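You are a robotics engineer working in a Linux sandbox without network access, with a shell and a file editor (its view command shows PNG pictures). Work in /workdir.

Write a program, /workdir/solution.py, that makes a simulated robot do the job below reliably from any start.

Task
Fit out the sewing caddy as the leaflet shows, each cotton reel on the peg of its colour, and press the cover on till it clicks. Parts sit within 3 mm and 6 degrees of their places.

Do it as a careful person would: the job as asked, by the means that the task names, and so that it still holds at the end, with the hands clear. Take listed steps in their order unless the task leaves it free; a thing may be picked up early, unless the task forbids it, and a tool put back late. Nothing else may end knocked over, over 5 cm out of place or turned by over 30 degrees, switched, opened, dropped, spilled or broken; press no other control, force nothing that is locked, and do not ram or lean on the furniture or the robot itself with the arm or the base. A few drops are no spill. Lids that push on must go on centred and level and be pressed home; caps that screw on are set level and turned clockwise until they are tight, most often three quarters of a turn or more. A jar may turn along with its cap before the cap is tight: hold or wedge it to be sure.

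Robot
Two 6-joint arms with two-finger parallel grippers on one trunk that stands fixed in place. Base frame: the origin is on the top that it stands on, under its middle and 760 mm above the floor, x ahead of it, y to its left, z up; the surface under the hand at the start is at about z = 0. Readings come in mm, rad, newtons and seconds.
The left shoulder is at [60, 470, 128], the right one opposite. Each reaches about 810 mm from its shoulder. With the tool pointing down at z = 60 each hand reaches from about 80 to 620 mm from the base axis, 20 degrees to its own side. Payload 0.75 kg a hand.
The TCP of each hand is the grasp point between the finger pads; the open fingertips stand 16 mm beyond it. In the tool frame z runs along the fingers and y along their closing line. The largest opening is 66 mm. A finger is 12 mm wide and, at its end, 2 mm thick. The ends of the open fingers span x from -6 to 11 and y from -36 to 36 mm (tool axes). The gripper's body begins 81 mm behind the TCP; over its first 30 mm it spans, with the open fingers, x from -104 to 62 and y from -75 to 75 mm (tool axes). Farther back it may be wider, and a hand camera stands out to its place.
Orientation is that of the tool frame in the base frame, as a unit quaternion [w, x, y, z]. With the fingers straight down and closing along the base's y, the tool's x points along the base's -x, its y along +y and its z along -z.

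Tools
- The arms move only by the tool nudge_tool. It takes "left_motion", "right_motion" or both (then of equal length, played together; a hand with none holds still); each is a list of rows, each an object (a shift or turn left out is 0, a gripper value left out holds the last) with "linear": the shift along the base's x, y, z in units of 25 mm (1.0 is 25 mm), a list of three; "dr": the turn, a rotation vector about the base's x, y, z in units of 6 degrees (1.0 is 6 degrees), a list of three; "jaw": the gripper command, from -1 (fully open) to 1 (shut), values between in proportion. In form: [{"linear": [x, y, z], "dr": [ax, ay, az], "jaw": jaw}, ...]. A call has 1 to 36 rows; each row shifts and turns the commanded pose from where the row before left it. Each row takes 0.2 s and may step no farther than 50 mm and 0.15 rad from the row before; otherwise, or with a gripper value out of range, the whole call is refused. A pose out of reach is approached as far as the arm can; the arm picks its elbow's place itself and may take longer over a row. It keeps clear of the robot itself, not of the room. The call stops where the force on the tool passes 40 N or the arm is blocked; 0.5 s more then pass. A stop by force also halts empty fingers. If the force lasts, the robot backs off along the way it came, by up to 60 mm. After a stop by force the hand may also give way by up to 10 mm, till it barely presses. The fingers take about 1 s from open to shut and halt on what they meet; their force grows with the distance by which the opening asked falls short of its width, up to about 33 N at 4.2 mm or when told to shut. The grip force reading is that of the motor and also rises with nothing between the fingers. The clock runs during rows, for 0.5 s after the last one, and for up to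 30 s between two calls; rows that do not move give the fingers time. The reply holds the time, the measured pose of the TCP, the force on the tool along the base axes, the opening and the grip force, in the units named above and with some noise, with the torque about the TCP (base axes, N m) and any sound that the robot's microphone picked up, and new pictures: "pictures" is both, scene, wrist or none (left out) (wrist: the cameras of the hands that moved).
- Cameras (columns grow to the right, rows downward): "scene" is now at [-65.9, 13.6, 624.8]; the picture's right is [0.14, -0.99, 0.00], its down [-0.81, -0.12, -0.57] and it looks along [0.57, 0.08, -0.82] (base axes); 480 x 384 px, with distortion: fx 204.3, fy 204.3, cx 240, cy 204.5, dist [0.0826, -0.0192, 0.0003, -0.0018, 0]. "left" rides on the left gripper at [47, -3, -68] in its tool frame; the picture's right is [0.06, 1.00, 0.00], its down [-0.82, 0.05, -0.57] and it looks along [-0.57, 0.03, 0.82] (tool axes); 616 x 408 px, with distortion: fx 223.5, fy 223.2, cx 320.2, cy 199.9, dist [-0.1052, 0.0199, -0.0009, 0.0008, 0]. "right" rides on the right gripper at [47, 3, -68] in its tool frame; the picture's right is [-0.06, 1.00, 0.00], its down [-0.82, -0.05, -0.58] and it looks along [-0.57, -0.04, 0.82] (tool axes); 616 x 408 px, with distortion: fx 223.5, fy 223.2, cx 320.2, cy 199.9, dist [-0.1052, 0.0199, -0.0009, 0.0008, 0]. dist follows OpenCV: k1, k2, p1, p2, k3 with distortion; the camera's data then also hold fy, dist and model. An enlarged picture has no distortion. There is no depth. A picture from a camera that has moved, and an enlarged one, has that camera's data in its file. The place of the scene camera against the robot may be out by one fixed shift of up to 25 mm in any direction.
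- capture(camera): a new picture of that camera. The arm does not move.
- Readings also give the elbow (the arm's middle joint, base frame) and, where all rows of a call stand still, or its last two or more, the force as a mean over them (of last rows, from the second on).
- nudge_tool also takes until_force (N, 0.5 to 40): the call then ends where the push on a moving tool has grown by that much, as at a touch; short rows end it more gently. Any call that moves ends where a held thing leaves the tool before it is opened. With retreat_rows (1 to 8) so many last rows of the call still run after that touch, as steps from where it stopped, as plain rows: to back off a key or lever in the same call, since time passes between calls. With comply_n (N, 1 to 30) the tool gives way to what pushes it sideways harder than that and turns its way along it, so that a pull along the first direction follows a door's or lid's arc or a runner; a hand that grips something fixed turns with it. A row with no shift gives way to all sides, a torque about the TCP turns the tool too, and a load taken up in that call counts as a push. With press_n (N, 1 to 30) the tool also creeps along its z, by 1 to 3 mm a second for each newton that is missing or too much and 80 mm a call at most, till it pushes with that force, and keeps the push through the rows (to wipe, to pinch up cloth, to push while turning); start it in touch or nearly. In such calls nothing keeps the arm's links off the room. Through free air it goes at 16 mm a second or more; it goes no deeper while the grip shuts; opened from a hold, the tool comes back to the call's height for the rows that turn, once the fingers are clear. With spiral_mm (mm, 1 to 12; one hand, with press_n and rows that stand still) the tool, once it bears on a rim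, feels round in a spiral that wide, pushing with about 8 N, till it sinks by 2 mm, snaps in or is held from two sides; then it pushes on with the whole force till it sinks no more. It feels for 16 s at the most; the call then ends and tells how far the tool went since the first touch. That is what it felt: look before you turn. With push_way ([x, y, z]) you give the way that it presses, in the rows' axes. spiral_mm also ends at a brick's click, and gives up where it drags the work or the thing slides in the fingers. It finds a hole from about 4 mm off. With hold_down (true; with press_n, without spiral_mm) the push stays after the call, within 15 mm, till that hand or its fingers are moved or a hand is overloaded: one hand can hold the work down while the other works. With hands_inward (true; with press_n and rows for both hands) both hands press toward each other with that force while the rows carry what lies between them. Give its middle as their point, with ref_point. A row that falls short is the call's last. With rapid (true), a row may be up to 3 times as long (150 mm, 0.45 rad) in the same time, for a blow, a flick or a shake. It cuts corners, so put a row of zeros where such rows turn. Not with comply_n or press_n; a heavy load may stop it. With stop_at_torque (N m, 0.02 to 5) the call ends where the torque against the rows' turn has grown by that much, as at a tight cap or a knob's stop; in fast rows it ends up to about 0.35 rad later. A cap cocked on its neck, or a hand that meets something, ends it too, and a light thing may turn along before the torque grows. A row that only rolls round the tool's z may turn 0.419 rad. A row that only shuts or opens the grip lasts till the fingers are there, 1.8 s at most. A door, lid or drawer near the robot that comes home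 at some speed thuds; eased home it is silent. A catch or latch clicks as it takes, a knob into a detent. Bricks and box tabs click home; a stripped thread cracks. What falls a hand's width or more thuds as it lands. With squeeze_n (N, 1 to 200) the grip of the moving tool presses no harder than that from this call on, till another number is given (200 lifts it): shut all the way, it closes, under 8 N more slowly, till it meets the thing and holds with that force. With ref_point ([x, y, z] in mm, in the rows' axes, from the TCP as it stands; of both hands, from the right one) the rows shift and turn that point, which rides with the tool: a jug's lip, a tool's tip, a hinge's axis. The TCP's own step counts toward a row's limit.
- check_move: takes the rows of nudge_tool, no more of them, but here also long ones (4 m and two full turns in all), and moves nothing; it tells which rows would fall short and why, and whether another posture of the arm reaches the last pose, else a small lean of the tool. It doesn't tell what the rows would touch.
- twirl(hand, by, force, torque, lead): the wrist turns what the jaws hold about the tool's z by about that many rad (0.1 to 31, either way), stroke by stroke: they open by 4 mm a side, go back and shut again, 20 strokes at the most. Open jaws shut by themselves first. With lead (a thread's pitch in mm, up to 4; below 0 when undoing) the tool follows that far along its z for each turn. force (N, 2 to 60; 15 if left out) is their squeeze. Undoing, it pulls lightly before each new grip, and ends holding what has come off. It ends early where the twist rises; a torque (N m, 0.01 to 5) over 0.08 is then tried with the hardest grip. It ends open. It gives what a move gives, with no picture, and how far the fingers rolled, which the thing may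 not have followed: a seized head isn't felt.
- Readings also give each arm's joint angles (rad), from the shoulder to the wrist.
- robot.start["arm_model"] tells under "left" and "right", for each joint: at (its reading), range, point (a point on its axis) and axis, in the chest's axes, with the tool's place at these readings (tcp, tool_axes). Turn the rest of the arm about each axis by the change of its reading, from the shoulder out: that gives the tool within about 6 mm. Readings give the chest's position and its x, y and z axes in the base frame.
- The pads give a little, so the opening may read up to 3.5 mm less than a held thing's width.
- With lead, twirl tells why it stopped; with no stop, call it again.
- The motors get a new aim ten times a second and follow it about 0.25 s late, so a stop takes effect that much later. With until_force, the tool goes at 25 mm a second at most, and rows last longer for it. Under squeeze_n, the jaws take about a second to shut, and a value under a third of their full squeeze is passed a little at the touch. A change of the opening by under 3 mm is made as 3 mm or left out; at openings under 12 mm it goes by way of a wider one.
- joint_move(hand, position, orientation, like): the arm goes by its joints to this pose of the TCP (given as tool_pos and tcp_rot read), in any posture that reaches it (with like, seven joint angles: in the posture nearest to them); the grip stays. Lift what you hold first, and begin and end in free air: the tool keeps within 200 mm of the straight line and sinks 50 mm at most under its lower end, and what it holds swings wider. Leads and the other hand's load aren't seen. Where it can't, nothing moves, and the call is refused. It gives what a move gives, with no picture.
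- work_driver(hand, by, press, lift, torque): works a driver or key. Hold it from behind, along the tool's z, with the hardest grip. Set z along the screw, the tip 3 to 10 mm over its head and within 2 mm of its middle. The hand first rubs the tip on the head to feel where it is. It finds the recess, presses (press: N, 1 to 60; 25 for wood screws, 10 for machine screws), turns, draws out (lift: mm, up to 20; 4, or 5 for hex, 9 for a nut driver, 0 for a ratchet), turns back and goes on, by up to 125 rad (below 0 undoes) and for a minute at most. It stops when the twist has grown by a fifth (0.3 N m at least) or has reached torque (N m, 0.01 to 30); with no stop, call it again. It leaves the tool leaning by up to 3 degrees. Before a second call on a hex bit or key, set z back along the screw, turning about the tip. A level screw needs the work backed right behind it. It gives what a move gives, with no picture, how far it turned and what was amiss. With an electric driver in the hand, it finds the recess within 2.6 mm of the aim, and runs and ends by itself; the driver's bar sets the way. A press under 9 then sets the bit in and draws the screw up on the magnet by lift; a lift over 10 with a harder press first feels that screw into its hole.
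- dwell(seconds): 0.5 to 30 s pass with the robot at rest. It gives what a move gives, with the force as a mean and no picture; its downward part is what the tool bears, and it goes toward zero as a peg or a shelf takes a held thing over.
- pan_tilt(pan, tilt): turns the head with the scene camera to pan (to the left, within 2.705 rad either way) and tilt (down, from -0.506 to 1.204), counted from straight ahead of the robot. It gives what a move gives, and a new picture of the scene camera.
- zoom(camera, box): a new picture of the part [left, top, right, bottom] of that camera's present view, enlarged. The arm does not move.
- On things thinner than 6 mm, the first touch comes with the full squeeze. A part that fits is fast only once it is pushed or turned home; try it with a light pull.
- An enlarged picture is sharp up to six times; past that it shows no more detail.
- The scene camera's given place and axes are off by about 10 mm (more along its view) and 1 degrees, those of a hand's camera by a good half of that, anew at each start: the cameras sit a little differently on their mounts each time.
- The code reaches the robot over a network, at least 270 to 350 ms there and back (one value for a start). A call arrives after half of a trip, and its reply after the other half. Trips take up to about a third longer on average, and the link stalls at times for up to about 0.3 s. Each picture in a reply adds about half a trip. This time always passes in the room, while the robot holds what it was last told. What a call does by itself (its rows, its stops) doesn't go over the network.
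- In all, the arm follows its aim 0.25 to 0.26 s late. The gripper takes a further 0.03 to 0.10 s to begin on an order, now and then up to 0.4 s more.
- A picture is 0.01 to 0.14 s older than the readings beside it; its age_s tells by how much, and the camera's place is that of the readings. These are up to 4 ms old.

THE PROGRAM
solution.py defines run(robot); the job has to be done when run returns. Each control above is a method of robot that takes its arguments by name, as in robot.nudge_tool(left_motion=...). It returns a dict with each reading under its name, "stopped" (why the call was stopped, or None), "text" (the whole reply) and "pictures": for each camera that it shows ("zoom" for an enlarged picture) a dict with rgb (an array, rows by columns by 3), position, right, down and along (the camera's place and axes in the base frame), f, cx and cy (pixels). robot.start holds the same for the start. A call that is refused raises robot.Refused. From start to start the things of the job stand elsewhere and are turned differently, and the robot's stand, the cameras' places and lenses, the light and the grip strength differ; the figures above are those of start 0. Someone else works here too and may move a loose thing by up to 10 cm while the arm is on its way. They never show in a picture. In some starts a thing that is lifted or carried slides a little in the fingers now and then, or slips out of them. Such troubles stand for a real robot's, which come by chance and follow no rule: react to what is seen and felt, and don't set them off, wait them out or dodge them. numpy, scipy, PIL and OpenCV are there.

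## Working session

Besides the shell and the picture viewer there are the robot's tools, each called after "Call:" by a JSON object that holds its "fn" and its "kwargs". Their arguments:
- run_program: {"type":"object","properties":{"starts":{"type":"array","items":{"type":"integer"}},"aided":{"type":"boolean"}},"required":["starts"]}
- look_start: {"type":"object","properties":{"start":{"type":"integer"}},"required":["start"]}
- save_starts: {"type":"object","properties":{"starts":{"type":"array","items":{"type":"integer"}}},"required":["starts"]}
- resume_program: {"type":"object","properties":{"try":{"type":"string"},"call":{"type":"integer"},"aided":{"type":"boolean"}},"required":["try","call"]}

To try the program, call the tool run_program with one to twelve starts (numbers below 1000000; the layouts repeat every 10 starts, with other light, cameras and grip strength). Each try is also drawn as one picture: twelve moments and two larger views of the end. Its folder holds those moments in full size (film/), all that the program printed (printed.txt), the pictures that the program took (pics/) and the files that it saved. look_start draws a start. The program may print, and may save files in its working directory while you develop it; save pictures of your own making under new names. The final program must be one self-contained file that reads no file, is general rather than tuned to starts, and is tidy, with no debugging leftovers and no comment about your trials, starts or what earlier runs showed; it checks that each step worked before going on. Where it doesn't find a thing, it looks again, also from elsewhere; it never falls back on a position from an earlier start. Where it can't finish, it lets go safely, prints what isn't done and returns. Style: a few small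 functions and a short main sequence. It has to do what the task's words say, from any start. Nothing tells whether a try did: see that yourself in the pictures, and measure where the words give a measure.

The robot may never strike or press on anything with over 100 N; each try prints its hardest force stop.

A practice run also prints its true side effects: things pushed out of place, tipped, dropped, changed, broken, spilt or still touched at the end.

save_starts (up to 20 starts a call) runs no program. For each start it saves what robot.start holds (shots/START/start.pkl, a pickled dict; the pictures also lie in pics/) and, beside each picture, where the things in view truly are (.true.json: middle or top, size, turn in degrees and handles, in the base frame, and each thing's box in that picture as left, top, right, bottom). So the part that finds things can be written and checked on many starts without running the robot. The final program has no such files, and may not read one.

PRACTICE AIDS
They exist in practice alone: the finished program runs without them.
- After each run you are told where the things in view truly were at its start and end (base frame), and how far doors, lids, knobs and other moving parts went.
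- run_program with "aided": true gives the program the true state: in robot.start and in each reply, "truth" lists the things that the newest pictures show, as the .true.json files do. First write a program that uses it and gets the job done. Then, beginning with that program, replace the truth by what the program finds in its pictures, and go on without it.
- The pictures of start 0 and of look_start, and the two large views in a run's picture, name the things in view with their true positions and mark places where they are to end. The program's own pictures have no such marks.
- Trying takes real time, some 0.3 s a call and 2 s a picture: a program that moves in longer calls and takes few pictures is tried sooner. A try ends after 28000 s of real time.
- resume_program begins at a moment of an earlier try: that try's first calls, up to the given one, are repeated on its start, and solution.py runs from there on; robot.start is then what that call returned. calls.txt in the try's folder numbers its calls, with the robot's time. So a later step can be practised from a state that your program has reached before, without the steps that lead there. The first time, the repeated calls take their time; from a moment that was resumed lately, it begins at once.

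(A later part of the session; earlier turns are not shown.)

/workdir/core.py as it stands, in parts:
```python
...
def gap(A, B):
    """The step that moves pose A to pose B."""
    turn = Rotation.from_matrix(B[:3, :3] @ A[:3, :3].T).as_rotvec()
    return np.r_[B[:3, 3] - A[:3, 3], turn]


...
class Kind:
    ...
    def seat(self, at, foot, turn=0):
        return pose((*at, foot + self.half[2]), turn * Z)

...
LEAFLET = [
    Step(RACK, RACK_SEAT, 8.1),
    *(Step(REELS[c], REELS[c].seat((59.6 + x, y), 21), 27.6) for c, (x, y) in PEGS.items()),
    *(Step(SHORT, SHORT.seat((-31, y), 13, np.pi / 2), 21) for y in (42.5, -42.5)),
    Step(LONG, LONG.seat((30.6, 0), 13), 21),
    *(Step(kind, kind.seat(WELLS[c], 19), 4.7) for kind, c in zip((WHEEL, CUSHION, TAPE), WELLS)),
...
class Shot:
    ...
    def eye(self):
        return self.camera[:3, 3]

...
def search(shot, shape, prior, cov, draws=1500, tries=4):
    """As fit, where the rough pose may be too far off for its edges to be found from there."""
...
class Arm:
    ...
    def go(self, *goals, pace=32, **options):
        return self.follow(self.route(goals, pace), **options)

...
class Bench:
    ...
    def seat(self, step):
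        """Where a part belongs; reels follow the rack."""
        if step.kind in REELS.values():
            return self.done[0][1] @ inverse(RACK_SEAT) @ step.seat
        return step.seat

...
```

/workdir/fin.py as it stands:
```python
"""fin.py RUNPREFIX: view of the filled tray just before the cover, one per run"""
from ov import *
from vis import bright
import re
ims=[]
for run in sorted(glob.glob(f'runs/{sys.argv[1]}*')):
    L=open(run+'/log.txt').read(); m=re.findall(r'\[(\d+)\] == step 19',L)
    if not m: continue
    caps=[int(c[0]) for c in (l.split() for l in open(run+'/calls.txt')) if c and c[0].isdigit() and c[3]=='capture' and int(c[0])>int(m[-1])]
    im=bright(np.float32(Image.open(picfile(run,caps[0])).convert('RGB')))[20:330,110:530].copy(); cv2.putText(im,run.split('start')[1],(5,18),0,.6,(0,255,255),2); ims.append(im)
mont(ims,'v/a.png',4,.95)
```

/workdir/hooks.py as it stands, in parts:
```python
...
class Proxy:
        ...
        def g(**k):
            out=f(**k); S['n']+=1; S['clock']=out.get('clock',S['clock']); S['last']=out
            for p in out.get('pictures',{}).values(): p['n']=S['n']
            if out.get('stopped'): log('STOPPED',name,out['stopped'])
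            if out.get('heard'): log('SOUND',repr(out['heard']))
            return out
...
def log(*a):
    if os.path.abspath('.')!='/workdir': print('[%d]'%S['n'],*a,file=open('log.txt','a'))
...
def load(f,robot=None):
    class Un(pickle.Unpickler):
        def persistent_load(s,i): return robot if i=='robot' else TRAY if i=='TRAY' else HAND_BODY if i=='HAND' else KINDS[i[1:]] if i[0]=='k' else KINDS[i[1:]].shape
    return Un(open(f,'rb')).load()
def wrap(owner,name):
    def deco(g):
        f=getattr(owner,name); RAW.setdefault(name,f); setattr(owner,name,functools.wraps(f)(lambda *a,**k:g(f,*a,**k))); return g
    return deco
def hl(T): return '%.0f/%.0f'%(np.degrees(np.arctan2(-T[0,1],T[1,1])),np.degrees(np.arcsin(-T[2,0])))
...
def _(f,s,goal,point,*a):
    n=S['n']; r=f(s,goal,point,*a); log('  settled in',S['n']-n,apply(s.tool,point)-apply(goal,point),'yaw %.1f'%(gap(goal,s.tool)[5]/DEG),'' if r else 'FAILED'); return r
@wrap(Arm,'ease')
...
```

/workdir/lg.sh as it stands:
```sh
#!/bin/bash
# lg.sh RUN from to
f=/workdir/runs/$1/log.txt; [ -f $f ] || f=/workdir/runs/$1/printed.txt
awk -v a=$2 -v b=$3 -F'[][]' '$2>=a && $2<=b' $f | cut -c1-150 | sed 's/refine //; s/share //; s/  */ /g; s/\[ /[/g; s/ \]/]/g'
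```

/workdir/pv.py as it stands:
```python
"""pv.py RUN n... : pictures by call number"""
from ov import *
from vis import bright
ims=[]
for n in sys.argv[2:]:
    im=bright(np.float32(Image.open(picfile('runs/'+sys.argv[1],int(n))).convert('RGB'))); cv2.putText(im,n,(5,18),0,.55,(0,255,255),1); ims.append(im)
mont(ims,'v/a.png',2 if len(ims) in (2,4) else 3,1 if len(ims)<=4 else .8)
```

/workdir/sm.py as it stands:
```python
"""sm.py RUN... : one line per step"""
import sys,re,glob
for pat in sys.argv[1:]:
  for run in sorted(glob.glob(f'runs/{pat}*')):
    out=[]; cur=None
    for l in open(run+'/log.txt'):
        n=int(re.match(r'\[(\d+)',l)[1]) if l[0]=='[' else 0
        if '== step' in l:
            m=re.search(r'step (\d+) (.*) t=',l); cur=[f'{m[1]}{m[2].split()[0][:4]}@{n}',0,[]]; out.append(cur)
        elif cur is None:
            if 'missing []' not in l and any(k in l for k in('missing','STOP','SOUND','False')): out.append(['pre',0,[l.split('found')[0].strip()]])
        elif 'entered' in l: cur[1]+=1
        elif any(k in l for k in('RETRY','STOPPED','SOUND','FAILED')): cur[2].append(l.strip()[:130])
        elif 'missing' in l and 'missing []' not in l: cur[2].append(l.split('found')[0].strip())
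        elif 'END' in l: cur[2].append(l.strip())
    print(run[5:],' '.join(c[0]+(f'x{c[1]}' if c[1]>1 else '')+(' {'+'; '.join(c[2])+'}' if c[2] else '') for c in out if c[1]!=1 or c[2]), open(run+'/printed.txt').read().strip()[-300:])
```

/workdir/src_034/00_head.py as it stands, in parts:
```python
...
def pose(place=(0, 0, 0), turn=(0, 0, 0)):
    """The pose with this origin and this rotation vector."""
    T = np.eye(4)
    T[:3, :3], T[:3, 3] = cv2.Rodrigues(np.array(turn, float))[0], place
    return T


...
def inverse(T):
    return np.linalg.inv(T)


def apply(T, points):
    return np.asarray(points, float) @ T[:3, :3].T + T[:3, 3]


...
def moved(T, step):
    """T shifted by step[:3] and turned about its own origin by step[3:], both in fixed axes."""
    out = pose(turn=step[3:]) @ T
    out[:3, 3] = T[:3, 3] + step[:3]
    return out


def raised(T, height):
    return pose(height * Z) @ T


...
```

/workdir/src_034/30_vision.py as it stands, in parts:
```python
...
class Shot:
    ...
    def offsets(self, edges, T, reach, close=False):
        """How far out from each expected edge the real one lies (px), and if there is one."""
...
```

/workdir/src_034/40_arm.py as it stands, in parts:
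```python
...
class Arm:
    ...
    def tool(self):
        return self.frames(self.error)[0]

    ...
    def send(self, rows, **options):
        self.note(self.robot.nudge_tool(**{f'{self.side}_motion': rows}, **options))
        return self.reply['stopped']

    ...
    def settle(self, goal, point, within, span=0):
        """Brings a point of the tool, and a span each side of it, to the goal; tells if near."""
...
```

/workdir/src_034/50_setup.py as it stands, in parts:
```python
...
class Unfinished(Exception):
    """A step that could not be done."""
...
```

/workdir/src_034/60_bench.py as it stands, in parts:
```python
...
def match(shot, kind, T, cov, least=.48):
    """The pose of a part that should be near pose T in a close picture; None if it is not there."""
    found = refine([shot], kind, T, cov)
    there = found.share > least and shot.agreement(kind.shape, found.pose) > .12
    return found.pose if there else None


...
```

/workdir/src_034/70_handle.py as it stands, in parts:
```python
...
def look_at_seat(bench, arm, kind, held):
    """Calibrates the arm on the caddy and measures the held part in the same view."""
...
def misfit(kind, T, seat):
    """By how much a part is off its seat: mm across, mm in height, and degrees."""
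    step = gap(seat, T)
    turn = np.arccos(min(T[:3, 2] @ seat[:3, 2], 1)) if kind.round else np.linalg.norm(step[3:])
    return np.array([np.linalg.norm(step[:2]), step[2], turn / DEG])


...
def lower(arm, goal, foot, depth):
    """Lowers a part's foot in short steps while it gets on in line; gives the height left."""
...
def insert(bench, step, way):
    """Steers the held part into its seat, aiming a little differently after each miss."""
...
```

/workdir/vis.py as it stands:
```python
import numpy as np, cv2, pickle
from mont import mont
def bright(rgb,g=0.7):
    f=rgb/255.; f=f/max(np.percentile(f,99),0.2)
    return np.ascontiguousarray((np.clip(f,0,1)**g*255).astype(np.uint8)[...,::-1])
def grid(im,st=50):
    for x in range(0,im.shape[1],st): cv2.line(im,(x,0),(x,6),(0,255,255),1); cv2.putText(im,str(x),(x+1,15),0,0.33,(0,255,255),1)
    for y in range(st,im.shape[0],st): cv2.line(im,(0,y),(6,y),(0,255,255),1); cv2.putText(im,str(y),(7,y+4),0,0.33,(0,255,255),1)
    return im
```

```bash
cd /workdir; export OMP_NUM_THREADS=1 OPENBLAS_NUM_THREADS=1; python sm.py 034 | sed "s/SOUND 'snap'/snap/; s/\[[0-9]*\] END t=[0-9]*//; s/settled in//g; s/nudge_tool //"; python fin.py 034
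```

```text
034_start52 0reel@58x2 9long@328x3 19cove@653 {[688] snap; } 
034_start53 1red@93 {[99] RETRY the red reel is not where it was} 9long@346x6 12tape@494x6 {[551] RETRY the tape measure does not go in} 12tape@597x2 16bobb@711x2 19cove@810 {[839] snap; } 
034_start54 19cove@608 {[635] snap; } 
034_start55 9long@329 {[339]    3 [ 0.9 -0.2 -4.4] yaw 0.1 FAILED; [339] RETRY the hand does not get round the long divider} 11pin@443x2 14need@525x2 {[546]    6 [ 0.9 -1.7  3.2] yaw 0.4 FAILED} 19cove@687 {[722] snap; } 
034_start56 9long@304x2 19cove@601 {[638] snap; } 
034_start57 19cove@610 {[649] snap; } 
034_start58 8shor@299x4 9long@371x6 11pin@492x2 13chal@547x3 14need@594x2 16bobb@651 {[671]    5 [ 1.   0.5 -4.1] yaw 0.0 FAILED} 19cove@745 {[777] snap; } 
034_start59 7shor@259 {[268]    3 [0.4 0.2 4. ] yaw -0.2 FAILED; [268] RETRY the hand does not get round the short divider} 8shor@334x2 19cove@646 {[678] snap; } 
034_start60 6purp@234 {[253]    5 [-0.3 -0.  -3.8] yaw 0.2 FAILED} 9long@321 {[331]    4 [-0.5  0.8 -3.6] yaw 0.1 FAILED; [331] RETRY the hand does not get round the long divider} 9long@372x2 19cove@644 {[673] snap; } 
034_start61 6purp@237 {[243] RETRY the purple reel is not where it was} 10need@405x2 19cove@667 {[702] snap; } 
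034_start62 1red@91 {[97] RETRY the red reel is not where it was} 9long@372x2 13chal@486x3 17bobb@601 {[616] RETRY the bobbin is not where it was; [663]   survey missing ['bobbin']} 18bobb@691 {[693]   survey missing ['bobbin']; [695]   survey missing ['bobbin']; [713] RETRY the bobbin is not where it was} 18bobb@759 {[781] RETRY the bobbin lies askew in the fingers} 19cove@862 {[897] snap; } 
034_start63 19cove@601 {[630] snap; } 
```

View /workdir/v/a.png

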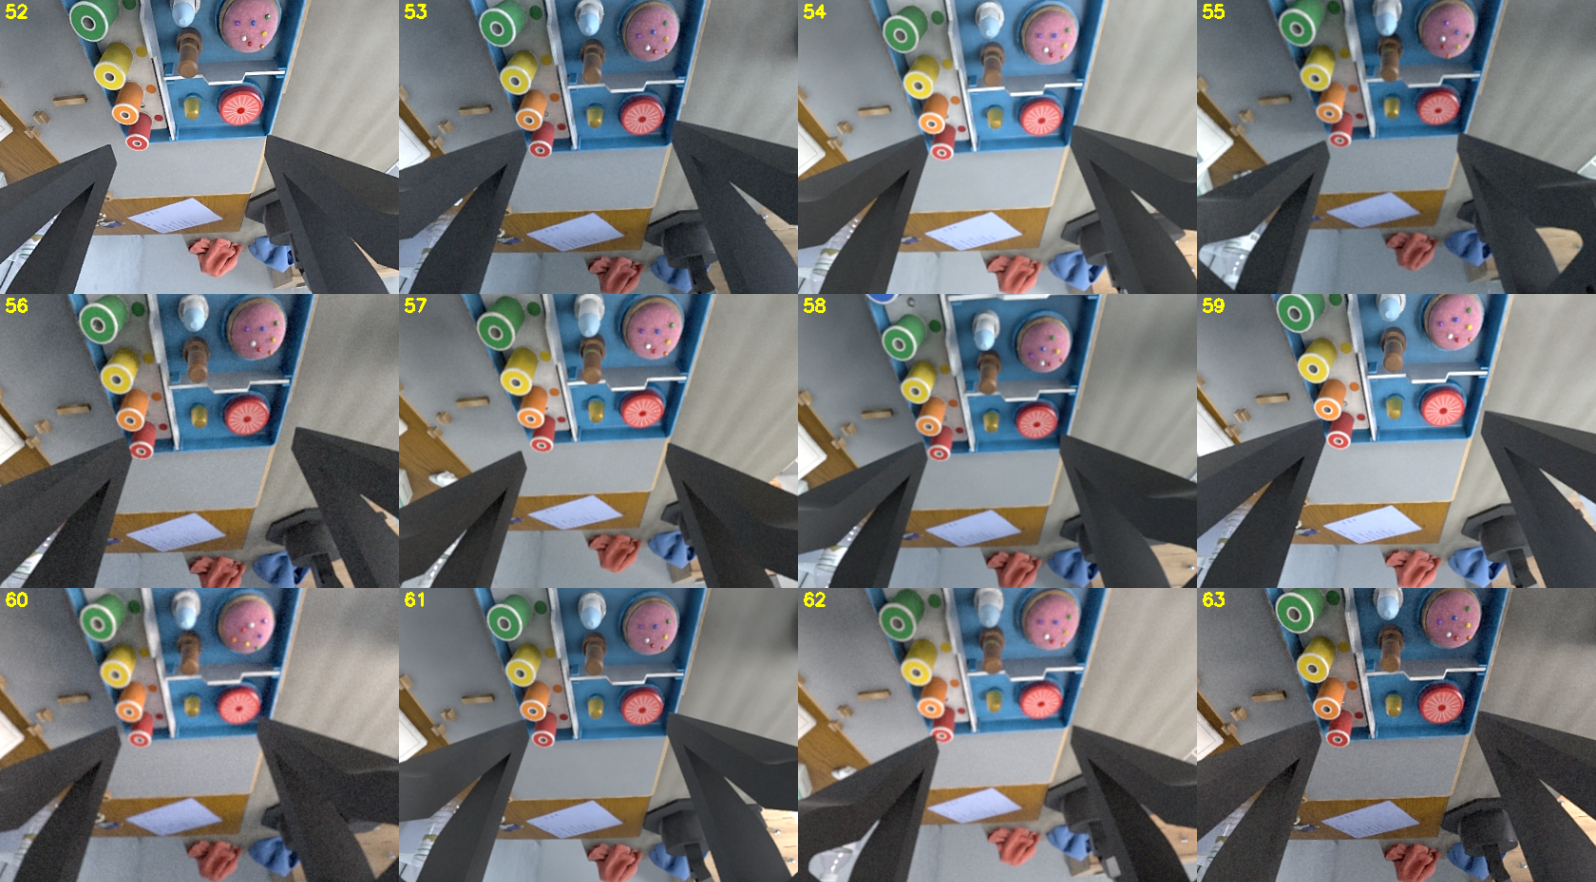

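```bash
cd /workdir; ./lg.sh 034_start62 601 865 | grep -v "settled\|grip 2" | cut -c1-140; grep -h "survey missing" runs/034_start62/log.txt | head -2 | grep -o "('bobbin'[^)]*)" | tr '\n' ' '
```

```text
[601] bobbin [-0.3 -0.8 -1.8 0.3 -0.2 0.] 0.81 n 103 at [1.7 -85.8 23.2] axis [-0.2 -0.3] agree 0.99 confirm<fit_part
[601] == step 17 bobbin t=915
[601] plan l2.7 -21/12>180/-35 at [-109.4 260.3 10.9] tilt 48
[603] bobbin [0.1 0.1 0. 0.7 -0.4 0.8] 0.98 n 111 at [-108.7 260.8 9.3] axis [-41.1 5.1] agree 0.98 sight<approach
[604] plan l3.0 162/-0>-0/45 at [-108.7 260.8 9.3] tilt 46
[606] bobbin [-0.1 0. 0.1 -0.3 -4.3 0.2] 0.84 n 139 at [-109.7 261. 8.5] axis [-41. 4.4] agree 1.00 sight<approach
[607] plan l3.6 -17/15>180/-30 at [-109.7 261. 8.5] tilt 46
[609] bobbin [1.1 0.3 -0.8 2.9 -3.9 1.1] 0.84 n 95 at [-109.5 262. 7.7] axis [-26.3 -5.7] agree 0.97 sight<approach
[610] plan l2.5 179/13>-15/40 at [-109.5 262. 7.7] tilt 28
[612] bobbin [-0.8 0.3 -2.3 -5.7 -12.7 -4.4] 0.45 n 72 at [-111.2 261. 7.8] axis [-37. 1.4] agree 1.00 sight<approach
[613] bobbin [8.8 6.2 -6.4 -4.8 -12.6 -3.9] 0.46 n 74 at [-106.2 260.6 15.7] axis [-37. 0.4] agree 0.99 sight<approach
[614] bobbin [0. 0. 0. 0. 0. 0.] 0.00 n 0 at [-119.6 248. 34.2] axis [-26.3 -5.7] agree 1.00 sight<approach
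[615] bobbin [-0.2 0.5 -0.1 -7.9 0.4 -4.1] 0.07 n 11 at [-124.4 242.2 46.] axis [-26.1 3.1] agree 1.00 sight<approach
[616] bobbin [-1.1 0.1 1.1 0.3 -1.9 -0.1] 0.03 n 4 at [-130. 235.4 59.2] axis [-28. -5.9] agree 1.00 sight<approach
[616] RETRY the bobbin is not where it was
[624] bobbin [0.9 -0.6 -1.6 -0.3 -0.4 0.] 0.33 n 50 at [2.9 -85.6 35.4] axis [-0.4 0.3] agree 0.70 confirm<inspect
[627] bobbin [0.7 -0.5 -1.7 -0. 0.1 0.] 0.33 n 51 at [2.7 -85.5 35.3] axis [0.1 0.] agree 0.70 confirm<inspect
[663] survey missing ['bobbin'] found [('cover', 68, -257, 50, 0), ('bobbin', -6, 228, 15, 0)]
[663] == step 17 bobbin t=987
[663] plan l0.0 -45/15>-75/15 at [-5.6 228.5 14.8] tilt 0
[665] bobbin [0.1 -0.1 -0.1 -0.1 -0.3 -0.] 0.82 n 127 at [-5.2 227.7 13.6] axis [-0.3 0.1] agree 1.00 sight<approach
[666] plan l0.1 -45/5>-75/5 at [-5.2 227.7 13.6] tilt 0
[668] bobbin [-0.1 0.4 0.5 -0. -0.2 0.] 0.85 n 127 at [-5.3 228.1 14.] axis [-0.5 0.1] agree 1.00 confirm<pick
[671] grip 0.0 -> 18.7 F23 moved [-0.2 0.3 0.1]
[675] bobbin [-0.5 0.5 1.1 -0.2 0.7 0.1] 0.79 n 233 at [-1.3 -85.1 93.5] axis [0.7 0.1] agree 0.96 in_hand<look_at_seat
[678] bobbin [0. -0. -0. 0. -0. -0.1] 0.82 n 242 at [3.5 -86.9 72.5] axis [-0.2 0.4] agree 0.96 in_hand<look_at_seat
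[683] entered [0.2 0.1 0.3] F [-0.5 1.8 0.8]
[686] lowered in 4 left -1.5
[688] bobbin [-0. 0.1 0.1 0.1 -0.1 -0.1] 0.72 n 208 at [2.3 -86. 35.8] axis [-0.2 0.1] agree 0.94 in_hand<look_at_seat
[691] bobbin [-0.1 -0.8 -1.3 -0. -0.4 -0.] 0.74 n 108 at [1.9 -85.8 35.7] axis [-0.4 0.] agree 0.96 confirm<fit_part
[691] == step 18 bobbin t=1055
[693] survey missing ['bobbin'] found []
[695] survey missing ['bobbin'] found []
[697] survey missing [] found [('bobbin', 196, 295, 19, 27)]
[697] plan l1.0 -129/-9>-75/15 at [196.1 294.9 18.8] tilt 28
[699] bobbin [-0.2 -3.1 -1. 0.1 -0. 0.] 0.38 n 48 at [195.3 295.4 13.6] axis [-0. -0.1] agree 0.86 sight<approach
[700] bobbin [-0. 0.2 0. 3.4 -1.9 -0.6] 0.64 n 48 at [199.9 296.2 30.8] axis [13.4 4.8] agree 0.90 sight<approach
[701] plan l0.0 20/1>-75/15 at [199.9 296.2 30.8] tilt 14
[703] bobbin [-4.8 -1. 5.9 0.3 -0.6 -0.] 0.62 n 84 at [192.4 294.3 33.9] axis [-0.6 -0.3] agree 0.80 sight<approach
[704] plan l0.0 -15/15>-75/15 at [192.4 294.3 33.9] tilt 1
[706] bobbin [-0.6 0.1 1.1 -0.5 -2.1 -0.1] 0.62 n 51 at [181.4 300.1 39.6] axis [-26.4 3.1] agree 0.65 sight<approach
[707] plan l0.5 -7/28>-60/0 at [181.4 300.1 39.6] tilt 28
[709] bobbin [-0.3 -0.8 0.8 -1.8 -10.3 -0.3] 0.31 n 35 at [181.1 299.3 40.4] axis [-35.1 4.7] agree 0.67 sight<approach
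[710] bobbin [-6.8 6.4 0.1 7.5 -0.4 3.9] 0.30 n 43 at [163.7 299. 51.7] axis [-26.7 -5.3] agree 0.62 sight<approach
[711] bobbin [-1.9 -1. 0.1 -4. -1.6 -2.] 0.15 n 21 at [157.6 284.1 63.7] axis [-27.6 7.5] agree 0.73 sight<approach
[712] bobbin [0.1 -2. -0.4 -3. -0.9 -1.5] 0.16 n 22 at [148.7 275.7 75.3] axis [-27.1 6.4] agree 0.49 sight<approach
[713] bobbin [-0.4 1. -0.2 4. -2.6 2.2] 0.21 n 31 at [137.3 271.2 87.4] axis [-28.8 -1.5] agree 0.37 sight<approach
[713] RETRY the bobbin is not where it was
[720] bobbin [0.7 -1.1 -0.7 0. -1.5 -0.] 0.30 n 44 at [2.7 -86.1 48.3] axis [-1.5 -0.] agree 0.81 confirm<inspect
[723] bobbin [1. -0.5 -1.8 -0.1 1.5 0.] 0.33 n 50 at [3. -85.5 47.2] axis [1.5 0.1] agree 0.67 confirm<inspect
[759] survey missing [] found [('cover', 68, -257, 50, 0), ('bobbin', -109, 260, 11, 44)]
[759] == step 18 bobbin t=1122
[759] plan l2.5 158/11>-30/55 at [-109. 260.2 11.1] tilt 45
[762] bobbin [0.4 0. 0.2 -1.3 -8.5 -0.4] 0.88 n 141 at [-110.5 261.6 8.9] axis [-40.9 4.4] agree 1.00 sight<approach
[763] plan l2.9 163/0>-90/45 at [-110.5 261.6 8.9] tilt 46
[765] bobbin [0.3 -0.6 0.4 0. 0.1 -0.] 0.91 n 145 at [-110.2 261.1 9.3] axis [-40.9 4.4] agree 1.00 confirm<pick
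[768] grip 0.0 -> 18.7 F24 moved [0.9 1.2 0.4]
[772] bobbin [-0.3 0.5 0.4 -0.5 -0. -0.3] 0.76 n 243 at [3.4 -85.4 91.5] axis [-0.1 0.4] agree 0.95 in_hand<look_at_seat
[775] bobbin [0. -0. -0. -0. -0. -0.3] 0.72 n 230 at [2.5 -86.4 71.] axis [-0. 0.2] agree 0.93 in_hand<look_at_seat
[777] entered [-0.8 -0.7 1.1] F [0.8 -1.9 0.5]
[779] lowered in 3 left -1.6
[780] calib False [0. 0. 0. 0. 0. 0.]
[781] bobbin [0. 0. 0. 0. 0. 0.] 0.00 n 0 at [2.2 -86.6 48.4] axis [-0.2 0.3] agree 0.00 in_hand<look_at_seat
[781] bobbin [-1. -2.1 16.5 -0.4 1. 0.3] 0.32 n 17 at [1.1 -88.7 64.9] axis [0.8 0.7] agree 1.00 in_hand<look_at_seat
[781] RETRY the bobbin lies askew in the fingers
[794] bobbin [0.6 -0.6 -2. 1.8 0.3 -0.] 0.35 n 53 at [2.6 -85.6 47.] axis [0.3 -1.8] agree 0.87 confirm<inspect
[797] bobbin [0. -0.3 -1.4 0.6 0.7 -0.] 0.32 n 47 at [2. -85.3 47.6] axis [0.7 -0.6] agree 0.67 confirm<inspect
[833] survey missing [] found [('cover', 68, -257, 50, 0), ('bobbin', -109, 262, 11, 41)]
[833] == step 18 bobbin t=1233
[833] plan l1.9 161/5>-90/45 at [-109.3 261.7 10.7] tilt 41
[836] bobbin [-0.3 0.4 -1.1 1.1 3.4 0.9] 0.84 n 138 at [-110.6 262.2 8.7] axis [-35.2 -0.3] agree 1.00 sight<approach
[837] plan l1.9 156/1>-75/35 at [-110.6 262.2 8.7] tilt 38
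[839] bobbin [0.1 0.1 0.6 0. -0. 0.] 0.92 n 147 at [-110.4 262.3 9.3] axis [-35.2 -0.3] agree 1.00 confirm<pick
[842] grip 0.0 -> 18.7 F22 moved [-0. 0.1 0.1]
[846] bobbin [-0.1 -0.5 1. -5.4 -1.5 -0.] 0.80 n 247 at [3.1 -86.9 91.5] axis [-1.5 5.3] agree 0.93 in_hand<look_at_seat
[849] bobbin [0. 0. 0. -0. 0. 0.2] 0.77 n 240 at [2.2 -85.8 70.6] axis [0.2 0.2] agree 0.93 in_hand<look_at_seat
[855] entered [-0.3 -0.1 1.] F [-0.6 3.5 -0.6]
[857] lowered in 3 left -1.3
[859] bobbin [0. -0. -0. 0. 0. 0.1] 0.72 n 210 at [2.9 -86.2 47.8] axis [-0.3 0.2] agree 0.96 in_hand<look_at_seat
[862] bobbin [0.8 -1. -1.8 -0.2 -0.4 -0.] 0.81 n 121 at [2.8 -86. 47.2] axis [-0.4 0.2] agree 0.98 confirm<fit_part
[862] == step 19 cover t=1308
[862] plan r0.2 -0/20>90/20 at [68.4 -256.8 50.3] tilt 0
('bobbin', -56, 390, 6, 0) ('bobbin', -109, 260, 11, 48) ('bobbin', -6, 228, 15, 0) ('bobbin', -56, 390, 6, 0) ('bobbin', -109, 260, 11, 48) ('bobbin', -6, 228, 15, 0) 
```

```bash
cd /workdir; ./lg.sh 034_start53 494 552 | cut -c1-140; ./lg.sh 034_start53 597 630 | cut -c1-140
```

```text
[494] pin cushion [-0.3 -1.4 1.4 1.1 -1.1 -0.] 0.72 n 103 at [-50.3 -1.4 36.2] axis [-1.1 -1.1] agree 0.75 confirm<fit_part
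[494] == step 12 tape measure t=759
[494] plan l0.3 -75/20>-135/20 at [-66.3 177.6 16.2] tilt 0
[496] tape measure [0.1 0.1 -0.1 -0.7 0.2 -0.] 0.88 n 176 at [-67.4 178.1 19.3] axis [-0.2 0.] agree 0.89 sight<approach
[497] plan l0.2 -60/20>-135/20 at [-67.4 178.1 19.3] tilt 0
[499] tape measure [-0.1 -0.1 -0.4 -0.1 0.1 -0.] 0.91 n 180 at [-67.5 178. 18.8] axis [-0.1 0.1] agree 0.91 confirm<pick
[502] settled in 2 [-0.4 -0.8 0.3] yaw -0.0 
[503] grip 0.0 -> 44.4 F25 moved [-0. -0. 0.1]
[507] tape measure [0.7 1. -0.7 0.7 0.1 0.4] 0.89 n 334 at [-50.5 -84.4 94.6] axis [0.3 -0.7] agree 0.87 in_hand<look_at_seat
[510] tape measure [0.1 0. 0.1 -0.1 0.1 -0.3] 0.84 n 321 at [-51.5 -84.8 39.5] axis [0.4 -0.1] agree 0.84 in_hand<look_at_seat
[512] settled in 2 [0.6 -0.2 -0.5] yaw -0.0 
[513] entered [0.7 -0.8 6.7] F [-0.9 2.6 5.8]
[513] lowered in 1 left 4.7
[517] tape measure [0. 0. 0. -0. -0. 0.1] 0.85 n 325 at [-51.1 -86. 33.6] axis [0.8 -0.3] agree 0.80 in_hand<look_at_seat
[519] settled in 2 [0.1 0.1 -0.9] yaw 0.0 
[520] entered [0.2 -1.8 7.8] F [-3.9 9.7 1.4]
[520] lowered in 1 left 5.8
[524] tape measure [0. 0. 0. -0. -0. 0.] 0.85 n 324 at [-50.3 -86.6 36.] axis [0.3 -0.2] agree 0.80 in_hand<look_at_seat
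[532] settled in 8 [0.1 0.5 1.2] yaw -0.2 
[533] entered [1.3 -1.1 7.3] F [0. 3.8 5.2]
[533] lowered in 1 left 5.3
[537] tape measure [0. 0. -0. -0. 0. 0.] 0.85 n 320 at [-50.3 -86.5 34.9] axis [0.2 -0.2] agree 0.76 in_hand<look_at_seat
[538] settled in 1 [0.6 -0. 0.7] yaw -0.1 
[539] entered [1. -3. 7.9] F [-2.8 5. 2.1]
[539] lowered in 1 left 5.9
[543] tape measure [0. -0. -0. -0. 0. 0.] 0.84 n 316 at [-50.8 -85.7 35.5] axis [0.1 -0.] agree 0.76 in_hand<look_at_seat
[544] settled in 1 [-0.3 0.3 0.4] yaw -0.2 
[545] entered [0.1 -0.2 6.2] F [-3.9 9.4 1.3]
[545] lowered in 1 left 4.2
[549] tape measure [0. -0. -0. -0. 0. 0.1] 0.84 n 316 at [-50.5 -85.5 36.4] axis [0.1 -0.1] agree 0.76 in_hand<look_at_seat
[549] settled in 0 [0.2 -0.3 1.1] yaw -0.1 
[550] entered [0.9 -0.2 6.8] F [-4.4 9.6 -1.]
[550] lowered in 1 left 4.8
[551] RETRY the tape measure does not go in
[597] survey missing [] found [('cover', 68, -257, 50, 0), ('chalk pencil', 188, 266, 38, 0), ('tape measure', -68, 179, 16, 0), ('thimble',
[597] == step 12 tape measure t=884
[597] plan l0.2 -75/20>-135/20 at [-68.4 179.4 16.] tilt 0
[599] tape measure [-0. 0.5 0.6 -0.1 -0. -0.] 0.90 n 179 at [-69.8 179.5 19.3] axis [-0. 0.1] agree 0.89 sight<approach
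[600] plan l0.2 -60/20>-135/20 at [-69.8 179.5 19.3] tilt 0
[602] tape measure [-0.1 -0.2 -0.1 0.1 -0.1 0.] 0.92 n 181 at [-69.9 179.3 19.1] axis [-0.1 0.1] agree 0.91 confirm<pick
[604] settled in 1 [-0. -0. -0.9] yaw 0.1 
[605] grip 0.0 -> 44.2 F25 moved [0.1 -0.5 0.2]
[609] tape measure [0.7 0.9 0.3 0. -0.3 0.] 0.88 n 334 at [-48.9 -82.9 93.8] axis [-0.2 -0.2] agree 0.86 in_hand<look_at_seat
[612] tape measure [0. 0. 0.1 -0.1 0.1 0.1] 0.83 n 315 at [-49.6 -84.6 38.2] axis [0.2 -0.2] agree 0.82 in_hand<look_at_seat
[617] settled in 5 [0.1 -0.2 0.7] yaw 0.2 
[618] entered [0.5 -0.4 6.1] F [-1. 4.2 3.8]
[618] lowered in 1 left 4.1
[622] tape measure [0. 0. 0. 0. 0. 0.1] 0.87 n 331 at [-49.3 -84.8 33.3] axis [0.4 -0.3] agree 0.79 in_hand<look_at_seat
[625] settled in 3 [0. -0.4 -0.4] yaw 0.0 
[626] entered [0.2 0.6 3.8] F [-1.5 3. 0.]
[627] lowered in 2 left 1.1
[629] tape measure [-0. -0. -0. 0. 0. -0.2] 0.87 n 310 at [-50. -85.9 28.9] axis [0.1 0.3] agree 0.78 in_hand<look_at_seat
[630] grip 51.0 -> 51.2 F0 moved [0.2 1.7 -0.3]
```

```bash
cd /workdir; cat > t55.py <<'EOF'
import re,glob,numpy as np,sys
from core import LEAFLET
np.set_printoptions(precision=1,suppress=True,linewidth=200)
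D={}
for f in sorted(sum((glob.glob(f'runs/{p}*/log.txt') for p in sys.argv[1:]),[])):
    k=None; att=[]; side='l'
    for l in open(f):
        if '== step' in l: k=int(l.split()[3]); att=[]
        elif 'plan' in l: side=l.split()[2][0]
        elif 'settled' in l: st=np.array(re.search(r'\[([^\]]*)\] yaw',l)[1].split(),float)
        elif 'entered' in l: en=np.array(re.search(r'entered \[([^\]]*)\]',l)[1].split(),float); att.append([st,en])
        elif 'in_hand' in l: last=np.array(re.search(r'at \[([^\]]*)\]',l)[1].split(),float)
        elif 'grip' in l and 'grip 0.0' not in l and att:
            D.setdefault((k,side),[]).append((len(att),last-LEAFLET[k].seat[:3,3],att)); att=[]
for key in sorted(D):
    v=D[key]; n=np.array([x[0] for x in v]); off=np.array([x[1] for x in v])
    ok=np.array([x[2][-1][1][:2] for x in v]); bad=np.array([a[1][:2] for x in v for a in x[2][:-1]]).reshape(-1,2)
    print(key,LEAFLET[key[0]].kind.name[:9].ljust(9),'n',len(v),'tries %.2f max %d'%(n.mean(),n.max()),'seated',off.mean(0),'+-',off.std(0)[:2],'| entered ok',ok.mean(0),'bad',bad.mean(0) if len(bad) else '')
EOF
export OMP_NUM_THREADS=1 OPENBLAS_NUM_THREADS=1; python t55.py 030 034 026; python pv.py 034_start62 774 775 780 781
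```

```text
(0, 'l') reel rack n 31 tries 1.03 max 2 seated [ 0.3 -0.3  0.1] +- [0.3 0.3] | entered ok [ 0.4 -0.2] bad [ 0.5 -2.7]
(1, 'l') red reel  n 31 tries 1.00 max 1 seated [ 0.9 -1.1 -0.5] +- [0.8 0.5] | entered ok [-0.  -0.1] bad 
(2, 'l') orange re n 31 tries 1.00 max 1 seated [ 0.7 -0.8 -0.4] +- [0.8 0.9] | entered ok [ 0.  -0.2] bad 
(3, 'l') yellow re n 31 tries 1.00 max 1 seated [ 0.8 -0.9 -0.4] +- [0.7 0.9] | entered ok [ 0.2 -0.3] bad 
(4, 'l') green ree n 31 tries 1.03 max 2 seated [ 0.8 -0.9 -0.1] +- [0.7 1.1] | entered ok [ 0.1 -0. ] bad [ 1.3 -1.6]
(5, 'l') blue reel n 31 tries 1.00 max 1 seated [ 0.4 -1.  -0.3] +- [0.8 0.9] | entered ok [-0.  -0.1] bad 
(6, 'l') purple re n 31 tries 1.03 max 2 seated [ 0.  -1.4 -0.3] +- [0.9 1. ] | entered ok [-0.1 -0.2] bad [ 0.5 -0.6]
(7, 'l') short div n 16 tries 1.06 max 2 seated [ 1.2 -0.4 -0.2] +- [0.6 0.3] | entered ok [0.9 0. ] bad [-0.3  0.1]
(7, 'r') short div n 15 tries 1.33 max 6 seated [ 1.4  0.4 -0.1] +- [0.8 0.3] | entered ok [ 1.3 -0.1] bad [0.9 1.2]
(8, 'l') short div n 18 tries 1.11 max 2 seated [ 1.3 -0.2 -0.2] +- [0.5 0.4] | entered ok [ 1.2 -0. ] bad [ 1.5 -2.9]
(8, 'r') short div n 13 tries 1.23 max 4 seated [ 1.1  0.4 -0.3] +- [0.4 0.4] | entered ok [ 1.4 -0.1] bad [1.3 0.5]
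(9, 'l') long divi n 30 tries 2.17 max 6 seated [-0.2 -0.6  0. ] +- [0.2 0.6] | entered ok [-0.3  0. ] bad [ 0.6 -0.9]
(9, 'r') long divi n 1 tries 1.00 max 1 seated [ 0.3  0.9 -0.5] +- [0. 0.] | entered ok [-0.3 -0.4] bad 
(10, 'l') needle wh n 31 tries 1.06 max 2 seated [ 0.7 -0.7  0.9] +- [0.3 0.3] | entered ok [ 0.5 -0.5] bad [ 0.8 -0.2]
(11, 'l') pin cushi n 31 tries 1.13 max 2 seated [ 0.6 -0.5  1.2] +- [0.4 0.3] | entered ok [ 0.2 -0.6] bad [-0.2 -0.4]
(12, 'l') tape meas n 32 tries 1.31 max 6 seated [ 0.4 -0.9  1.1] +- [0.5 0.3] | entered ok [ 0.1 -0.2] bad [ 0.6 -1.1]
(13, 'l') chalk pen n 30 tries 1.17 max 3 seated [ 0.5 -0.8  0.2] +- [0.4 0.3] | entered ok [ 0.2 -0.2] bad [ 1.6 -2.8]
(14, 'l') needle ca n 30 tries 1.07 max 2 seated [ 0.4 -0.6  0.2] +- [0.4 0.3] | entered ok [ 0.2 -0.1] bad [ 2.2 -3. ]
(15, 'l') thimble   n 30 tries 1.00 max 1 seated [ 0.6 -0.7 -0.8] +- [0.6 0.5] | entered ok [ 0.1 -0.1] bad 
(16, 'l') bobbin    n 29 tries 1.14 max 3 seated [ 0.8 -0.5 -0.6] +- [0.8 0.5] | entered ok [ 0.4 -0.1] bad [ 0.5 -1. ]
(17, 'l') bobbin    n 29 tries 1.00 max 1 seated [ 0.4 -0.6 -1.1] +- [0.4 0.6] | entered ok [ 0.4 -0.1] bad 
(18, 'l') bobbin    n 28 tries 1.00 max 1 seated [ 0.5 -0.8 -0.8] +- [0.5 0.7] | entered ok [ 0.4 -0.4] bad 
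(19, 'r') cover     n 27 tries 1.15 max 4 seated [0.2 0.3 0.3] +- [0.4 0.3] | entered ok [-0.2  0.1] bad [0.3 2.1]
```

View /workdir/v/a.png

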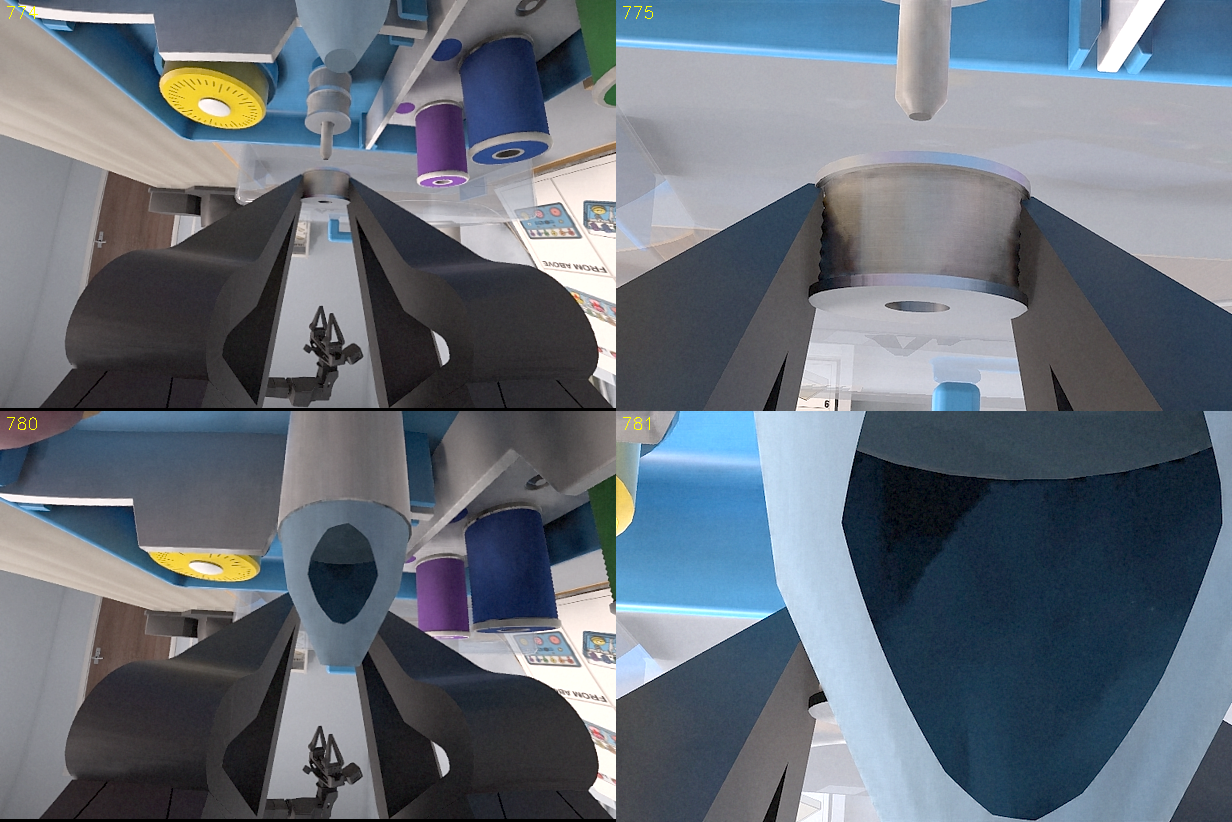

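```bash
cd /workdir; cat > t56.py <<'EOF'
from hooks import *
import re,glob
seat=LEAFLET[9].seat
for f in sorted(glob.glob('runs/03[04]*/log.txt')):
    run=f[:-8]; k=None; out=[]; ent=False
    for l in open(f):
        if '== step' in l: k=int(l.split()[3])
        if k!=9: continue
        n=int(re.match(r'\[(\d+)',l)[1])
        if 'plan' in l: pl=l.split()[3].split('>')[1]
        if 'settled' in l: st=re.search(r'\[([^\]]*)\] yaw (\S+)',l); st='s(%s,%s,y%s)'%(*st[1].split()[:2],st[2])
        if 'entered' in l: en=re.search(r'entered \[([^\]]*)\]',l)[1].split(); out.append(st+'e(%s)'%','.join(en)); ent=True
        if 'in_hand' in l and ent:
            T=load(run+'/o/%04d_long_divider.pkl'%n)[-1]; T=T if T[0,0]>0 else T@pose(turn=np.pi*Z); g=gap(seat,T)/U
            if g[2]<22: out.append('->[%.1f %.1f %.0f r%.1f %.1f y%.1f]'%tuple(g))
            out.append('|'); ent=False
    if len(out)>3 or run[-1] in '04': print(run[-2:],pl,''.join(out))
EOF
export OMP_NUM_THREADS=1 OPENBLAS_NUM_THREADS=1; python t56.py
```

```text
40 -90/35 s(-0.3,-0.3,y0.2)e(0.8,-0.,3.2)->[0.1 -0.5 10 r-4.4 1.6 y0.1]|s(0.1,-0.2,y0.2)e(-0.6,0.1,-0.2)->[-0.1 -0.6 0 r0.2 -0.4 y0.3]|
41 -90/20 s(0.3,-1.1,y-0.0)e(0.5,-0.,2.9)->[0.1 -0.8 10 r-4.6 1.0 y0.0]|s(1.4,0.4,y-0.1)e(0.1,0.5,2.8)->[-0.1 -0.3 10 r-4.4 0.9 y-0.0]|s(-0.1,-0.1,y-0.0)e(1.4,0.2,3.6)->[-0.2 -0.2 10 r-4.6 0.3 y-0.1]|s(-0.,0.1,y0.1)e(-0.5,-0.2,-0.1)->[-0.4 -0.8 0 r-0.0 -0.4 y-0.1]|
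43 -90/20 s(-0.4,0.1,y0.0)e(-0.2,-0.7,2.5)->[-0.0 -0.4 10 r-4.3 0.4 y0.0]|s(-0.9,-0.5,y0.1)e(-0.7,0.5,0.1)->[-0.2 0.1 0 r0.2 -0.3 y0.1]|
44 -90/30 s(0.5,0.6,y-0.0)e(-0.8,-0.1,-0.2)->[0.1 -1.0 -0 r0.0 -0.0 y-0.0]|
46 -90/35 s(-0.6,-0.2,y0.1)e(-0.1,-0.9,3.6)->[1.7 -2.7 12 r-5.2 0.0 y0.9]|s(0.6,0.1,y0.3)e(-1.7,0.4,-0.2)->[-0.0 -0.1 0 r0.1 0.4 y0.0]|
49 -90/40 s(-0.1,0.4,y-0.0)e(0.9,-1.9,6.7)->[-0.3 -1.2 10 r-5.1 -0.0 y-0.2]|s(-0.1,0.6,y-0.1)e(1.1,-0.6,6.5)->[-0.5 -0.9 -0 r0.0 -0.6 y-0.1]|
50 -90/30 s(-0.1,0.,y-0.1)e(-0.,-0.3,0.1)->[-0.4 -1.0 -0 r0.2 0.1 y-0.0]|
52 90/10 s(-0.1,0.,y0.1)e(0.3,0.2,3.)->[0.6 -1.8 12 r-5.3 -0.9 y0.5]|s(0.2,-0.5,y-0.2)e(0.8,-0.3,2.7)->[1.1 -2.3 12 r-5.5 -0.9 y0.6]|s(-0.4,-0.,y0.1)e(0.9,-0.1,6.8)->[-0.6 -0.3 1 r0.1 -1.2 y0.1]|
53 -90/30 s(0.4,0.3,y-0.3)e(1.5,-1.1,9.4)|s(-0.5,-0.3,y-0.1)e(0.7,0.7,2.7)->[0.2 -0.8 10 r-4.6 0.8 y0.1]|s(-0.3,-0.4,y0.0)e(1.1,1.,2.)->[0.0 -0.3 10 r-4.4 0.4 y-0.0]|s(0.5,0.3,y0.0)e(0.6,-1.3,2.9)->[1.2 -4.2 12 r-5.4 -0.2 y0.6]|s(0.5,-0.1,y-0.1)e(2.,-3.8,9.9)|s(-0.3,-0.1,y-0.2)e(-0.1,1.2,1.)->[-0.2 -0.8 0 r-0.0 0.0 y-0.1]|
54 90/45 s(-0.1,0.4,y-0.2)e(-0.3,-0.4,1.1)->[0.3 0.9 -1 r0.0 -0.4 y0.0]|
56 -90/35 s(1.,0.1,y0.2)e(1.1,-2.2,4.7)->[1.4 -5.0 12 r-5.2 0.1 y0.8]|s(0.2,-0.4,y-0.3)e(-0.7,0.3,-1.4)->[-0.0 -0.6 0 r0.2 -0.6 y0.1]|
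58 -90/40 s(-0.1,0.2,y0.0)e(-0.3,0.6,3.1)->[-0.0 -0.3 10 r-5.3 0.9 y-0.6]|s(-0.1,0.4,y-0.0)e(0.5,-0.8,3.8)->[1.9 -4.8 12 r-6.3 -0.2 y0.4]|s(0.4,-0.,y0.3)e(1.4,-1.4,4.3)->[1.5 -3.8 12 r-5.8 -0.3 y0.4]|s(-0.1,0.3,y0.2)e(-0.4,-2.1,4.4)->[1.2 -3.0 12 r-5.6 -0.2 y0.4]|s(0.4,0.3,y-0.1)e(2.3,-2.9,10.4)|s(0.7,-0.7,y0.1)e(-0.9,0.5,0.)->[-0.2 -0.8 0 r-0.1 -0.1 y-0.1]|
60 90/-35 s(0.1,-0.4,y-0.0)e(1.4,-1.5,8.)|s(-0.3,-0.3,y-0.2)e(-0.6,0.3,0.3)->[-0.2 -0.5 0 r0.2 -0.2 y-0.1]|
62 -90/20 s(-0.2,-0.1,y0.0)e(0.,0.2,3.1)->[0.4 -1.0 9 r-4.5 1.1 y0.1]|s(0.4,0.1,y0.0)e(-0.9,0.2,0.7)->[0.1 -1.1 -0 r0.1 -0.2 y0.0]|
```

```bash
cd /workdir; cat > grid.py <<'EOF'
"""practice harness: insertion success against aim offset"""
import hooks, core
from hooks import *
def main(robot, which, offsets):
    @wrap(core,'insert')
    def _(f,bench,step,way):
        k=len(bench.done)
        if k in which:
            arm,kind=way.arm,step.kind
            spin,span=inverse(bench.seat(step))@way.seat,0 if kind.round else kind.half[1]
            held=look_at_seat(bench,arm,kind,inverse(way.grasp))
            for o in offsets(k):
                arm.go(raised(bench.seat(step)@spin,step.depth+6)@inverse(held),pace=16)
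                held=look_at_seat(bench,arm,kind,held)
                if abs(misfit(kind,way.grasp@held,np.eye(4))[2])>12: break
                seat,foot=bench.seat(step)@spin,apply(held,-kind.half[2]*Z)
                goal=moved(seat,np.r_[o[0],o[1],0,0,0,0])@inverse(held)
                arm.settle(raised(goal,step.depth+3),foot,.6,span); s=gap(seat,arm.tool@held)/U; ok=False; g=None
                if lower(arm,goal,foot,step.depth)<step.depth-2.5:
                    held=look_at_seat(bench,arm,kind,held); g=gap(seat,arm.tool@held)/U; ok=g[2]<2.5
                log('GRID',k,arm.side[0],hl(way.seat@way.grasp),*o,int(ok),s,g)
                arm.go(raised(arm.tool,step.depth+6+gap(arm.tool@held,seat)[2]),pace=8,free=False)
            way=way._replace(grasp=inverse(held))
        f(bench,step,way)
        if k==max(which): raise Unfinished('enough')
    hooks.main(robot)
EOF
cat > solution.py <<'EOF'
import sys; sys.path.insert(0,'/workdir')
import grid, numpy as np
def offs(k):
    r=np.random.default_rng(k)
    a=[(x,y) for x in (-1.6,-.8,0,.8) for y in (-1,0,1,2)] if k==9 else [(x,y) for x in (-1.6,-.8,0,.8) for y in (-.8,0,.8,1.6)]
    return [a[i] for i in r.permutation(len(a))]
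def run(robot): grid.main(robot,(9,11,12),offs)
EOF
```

```text
(no output)
```

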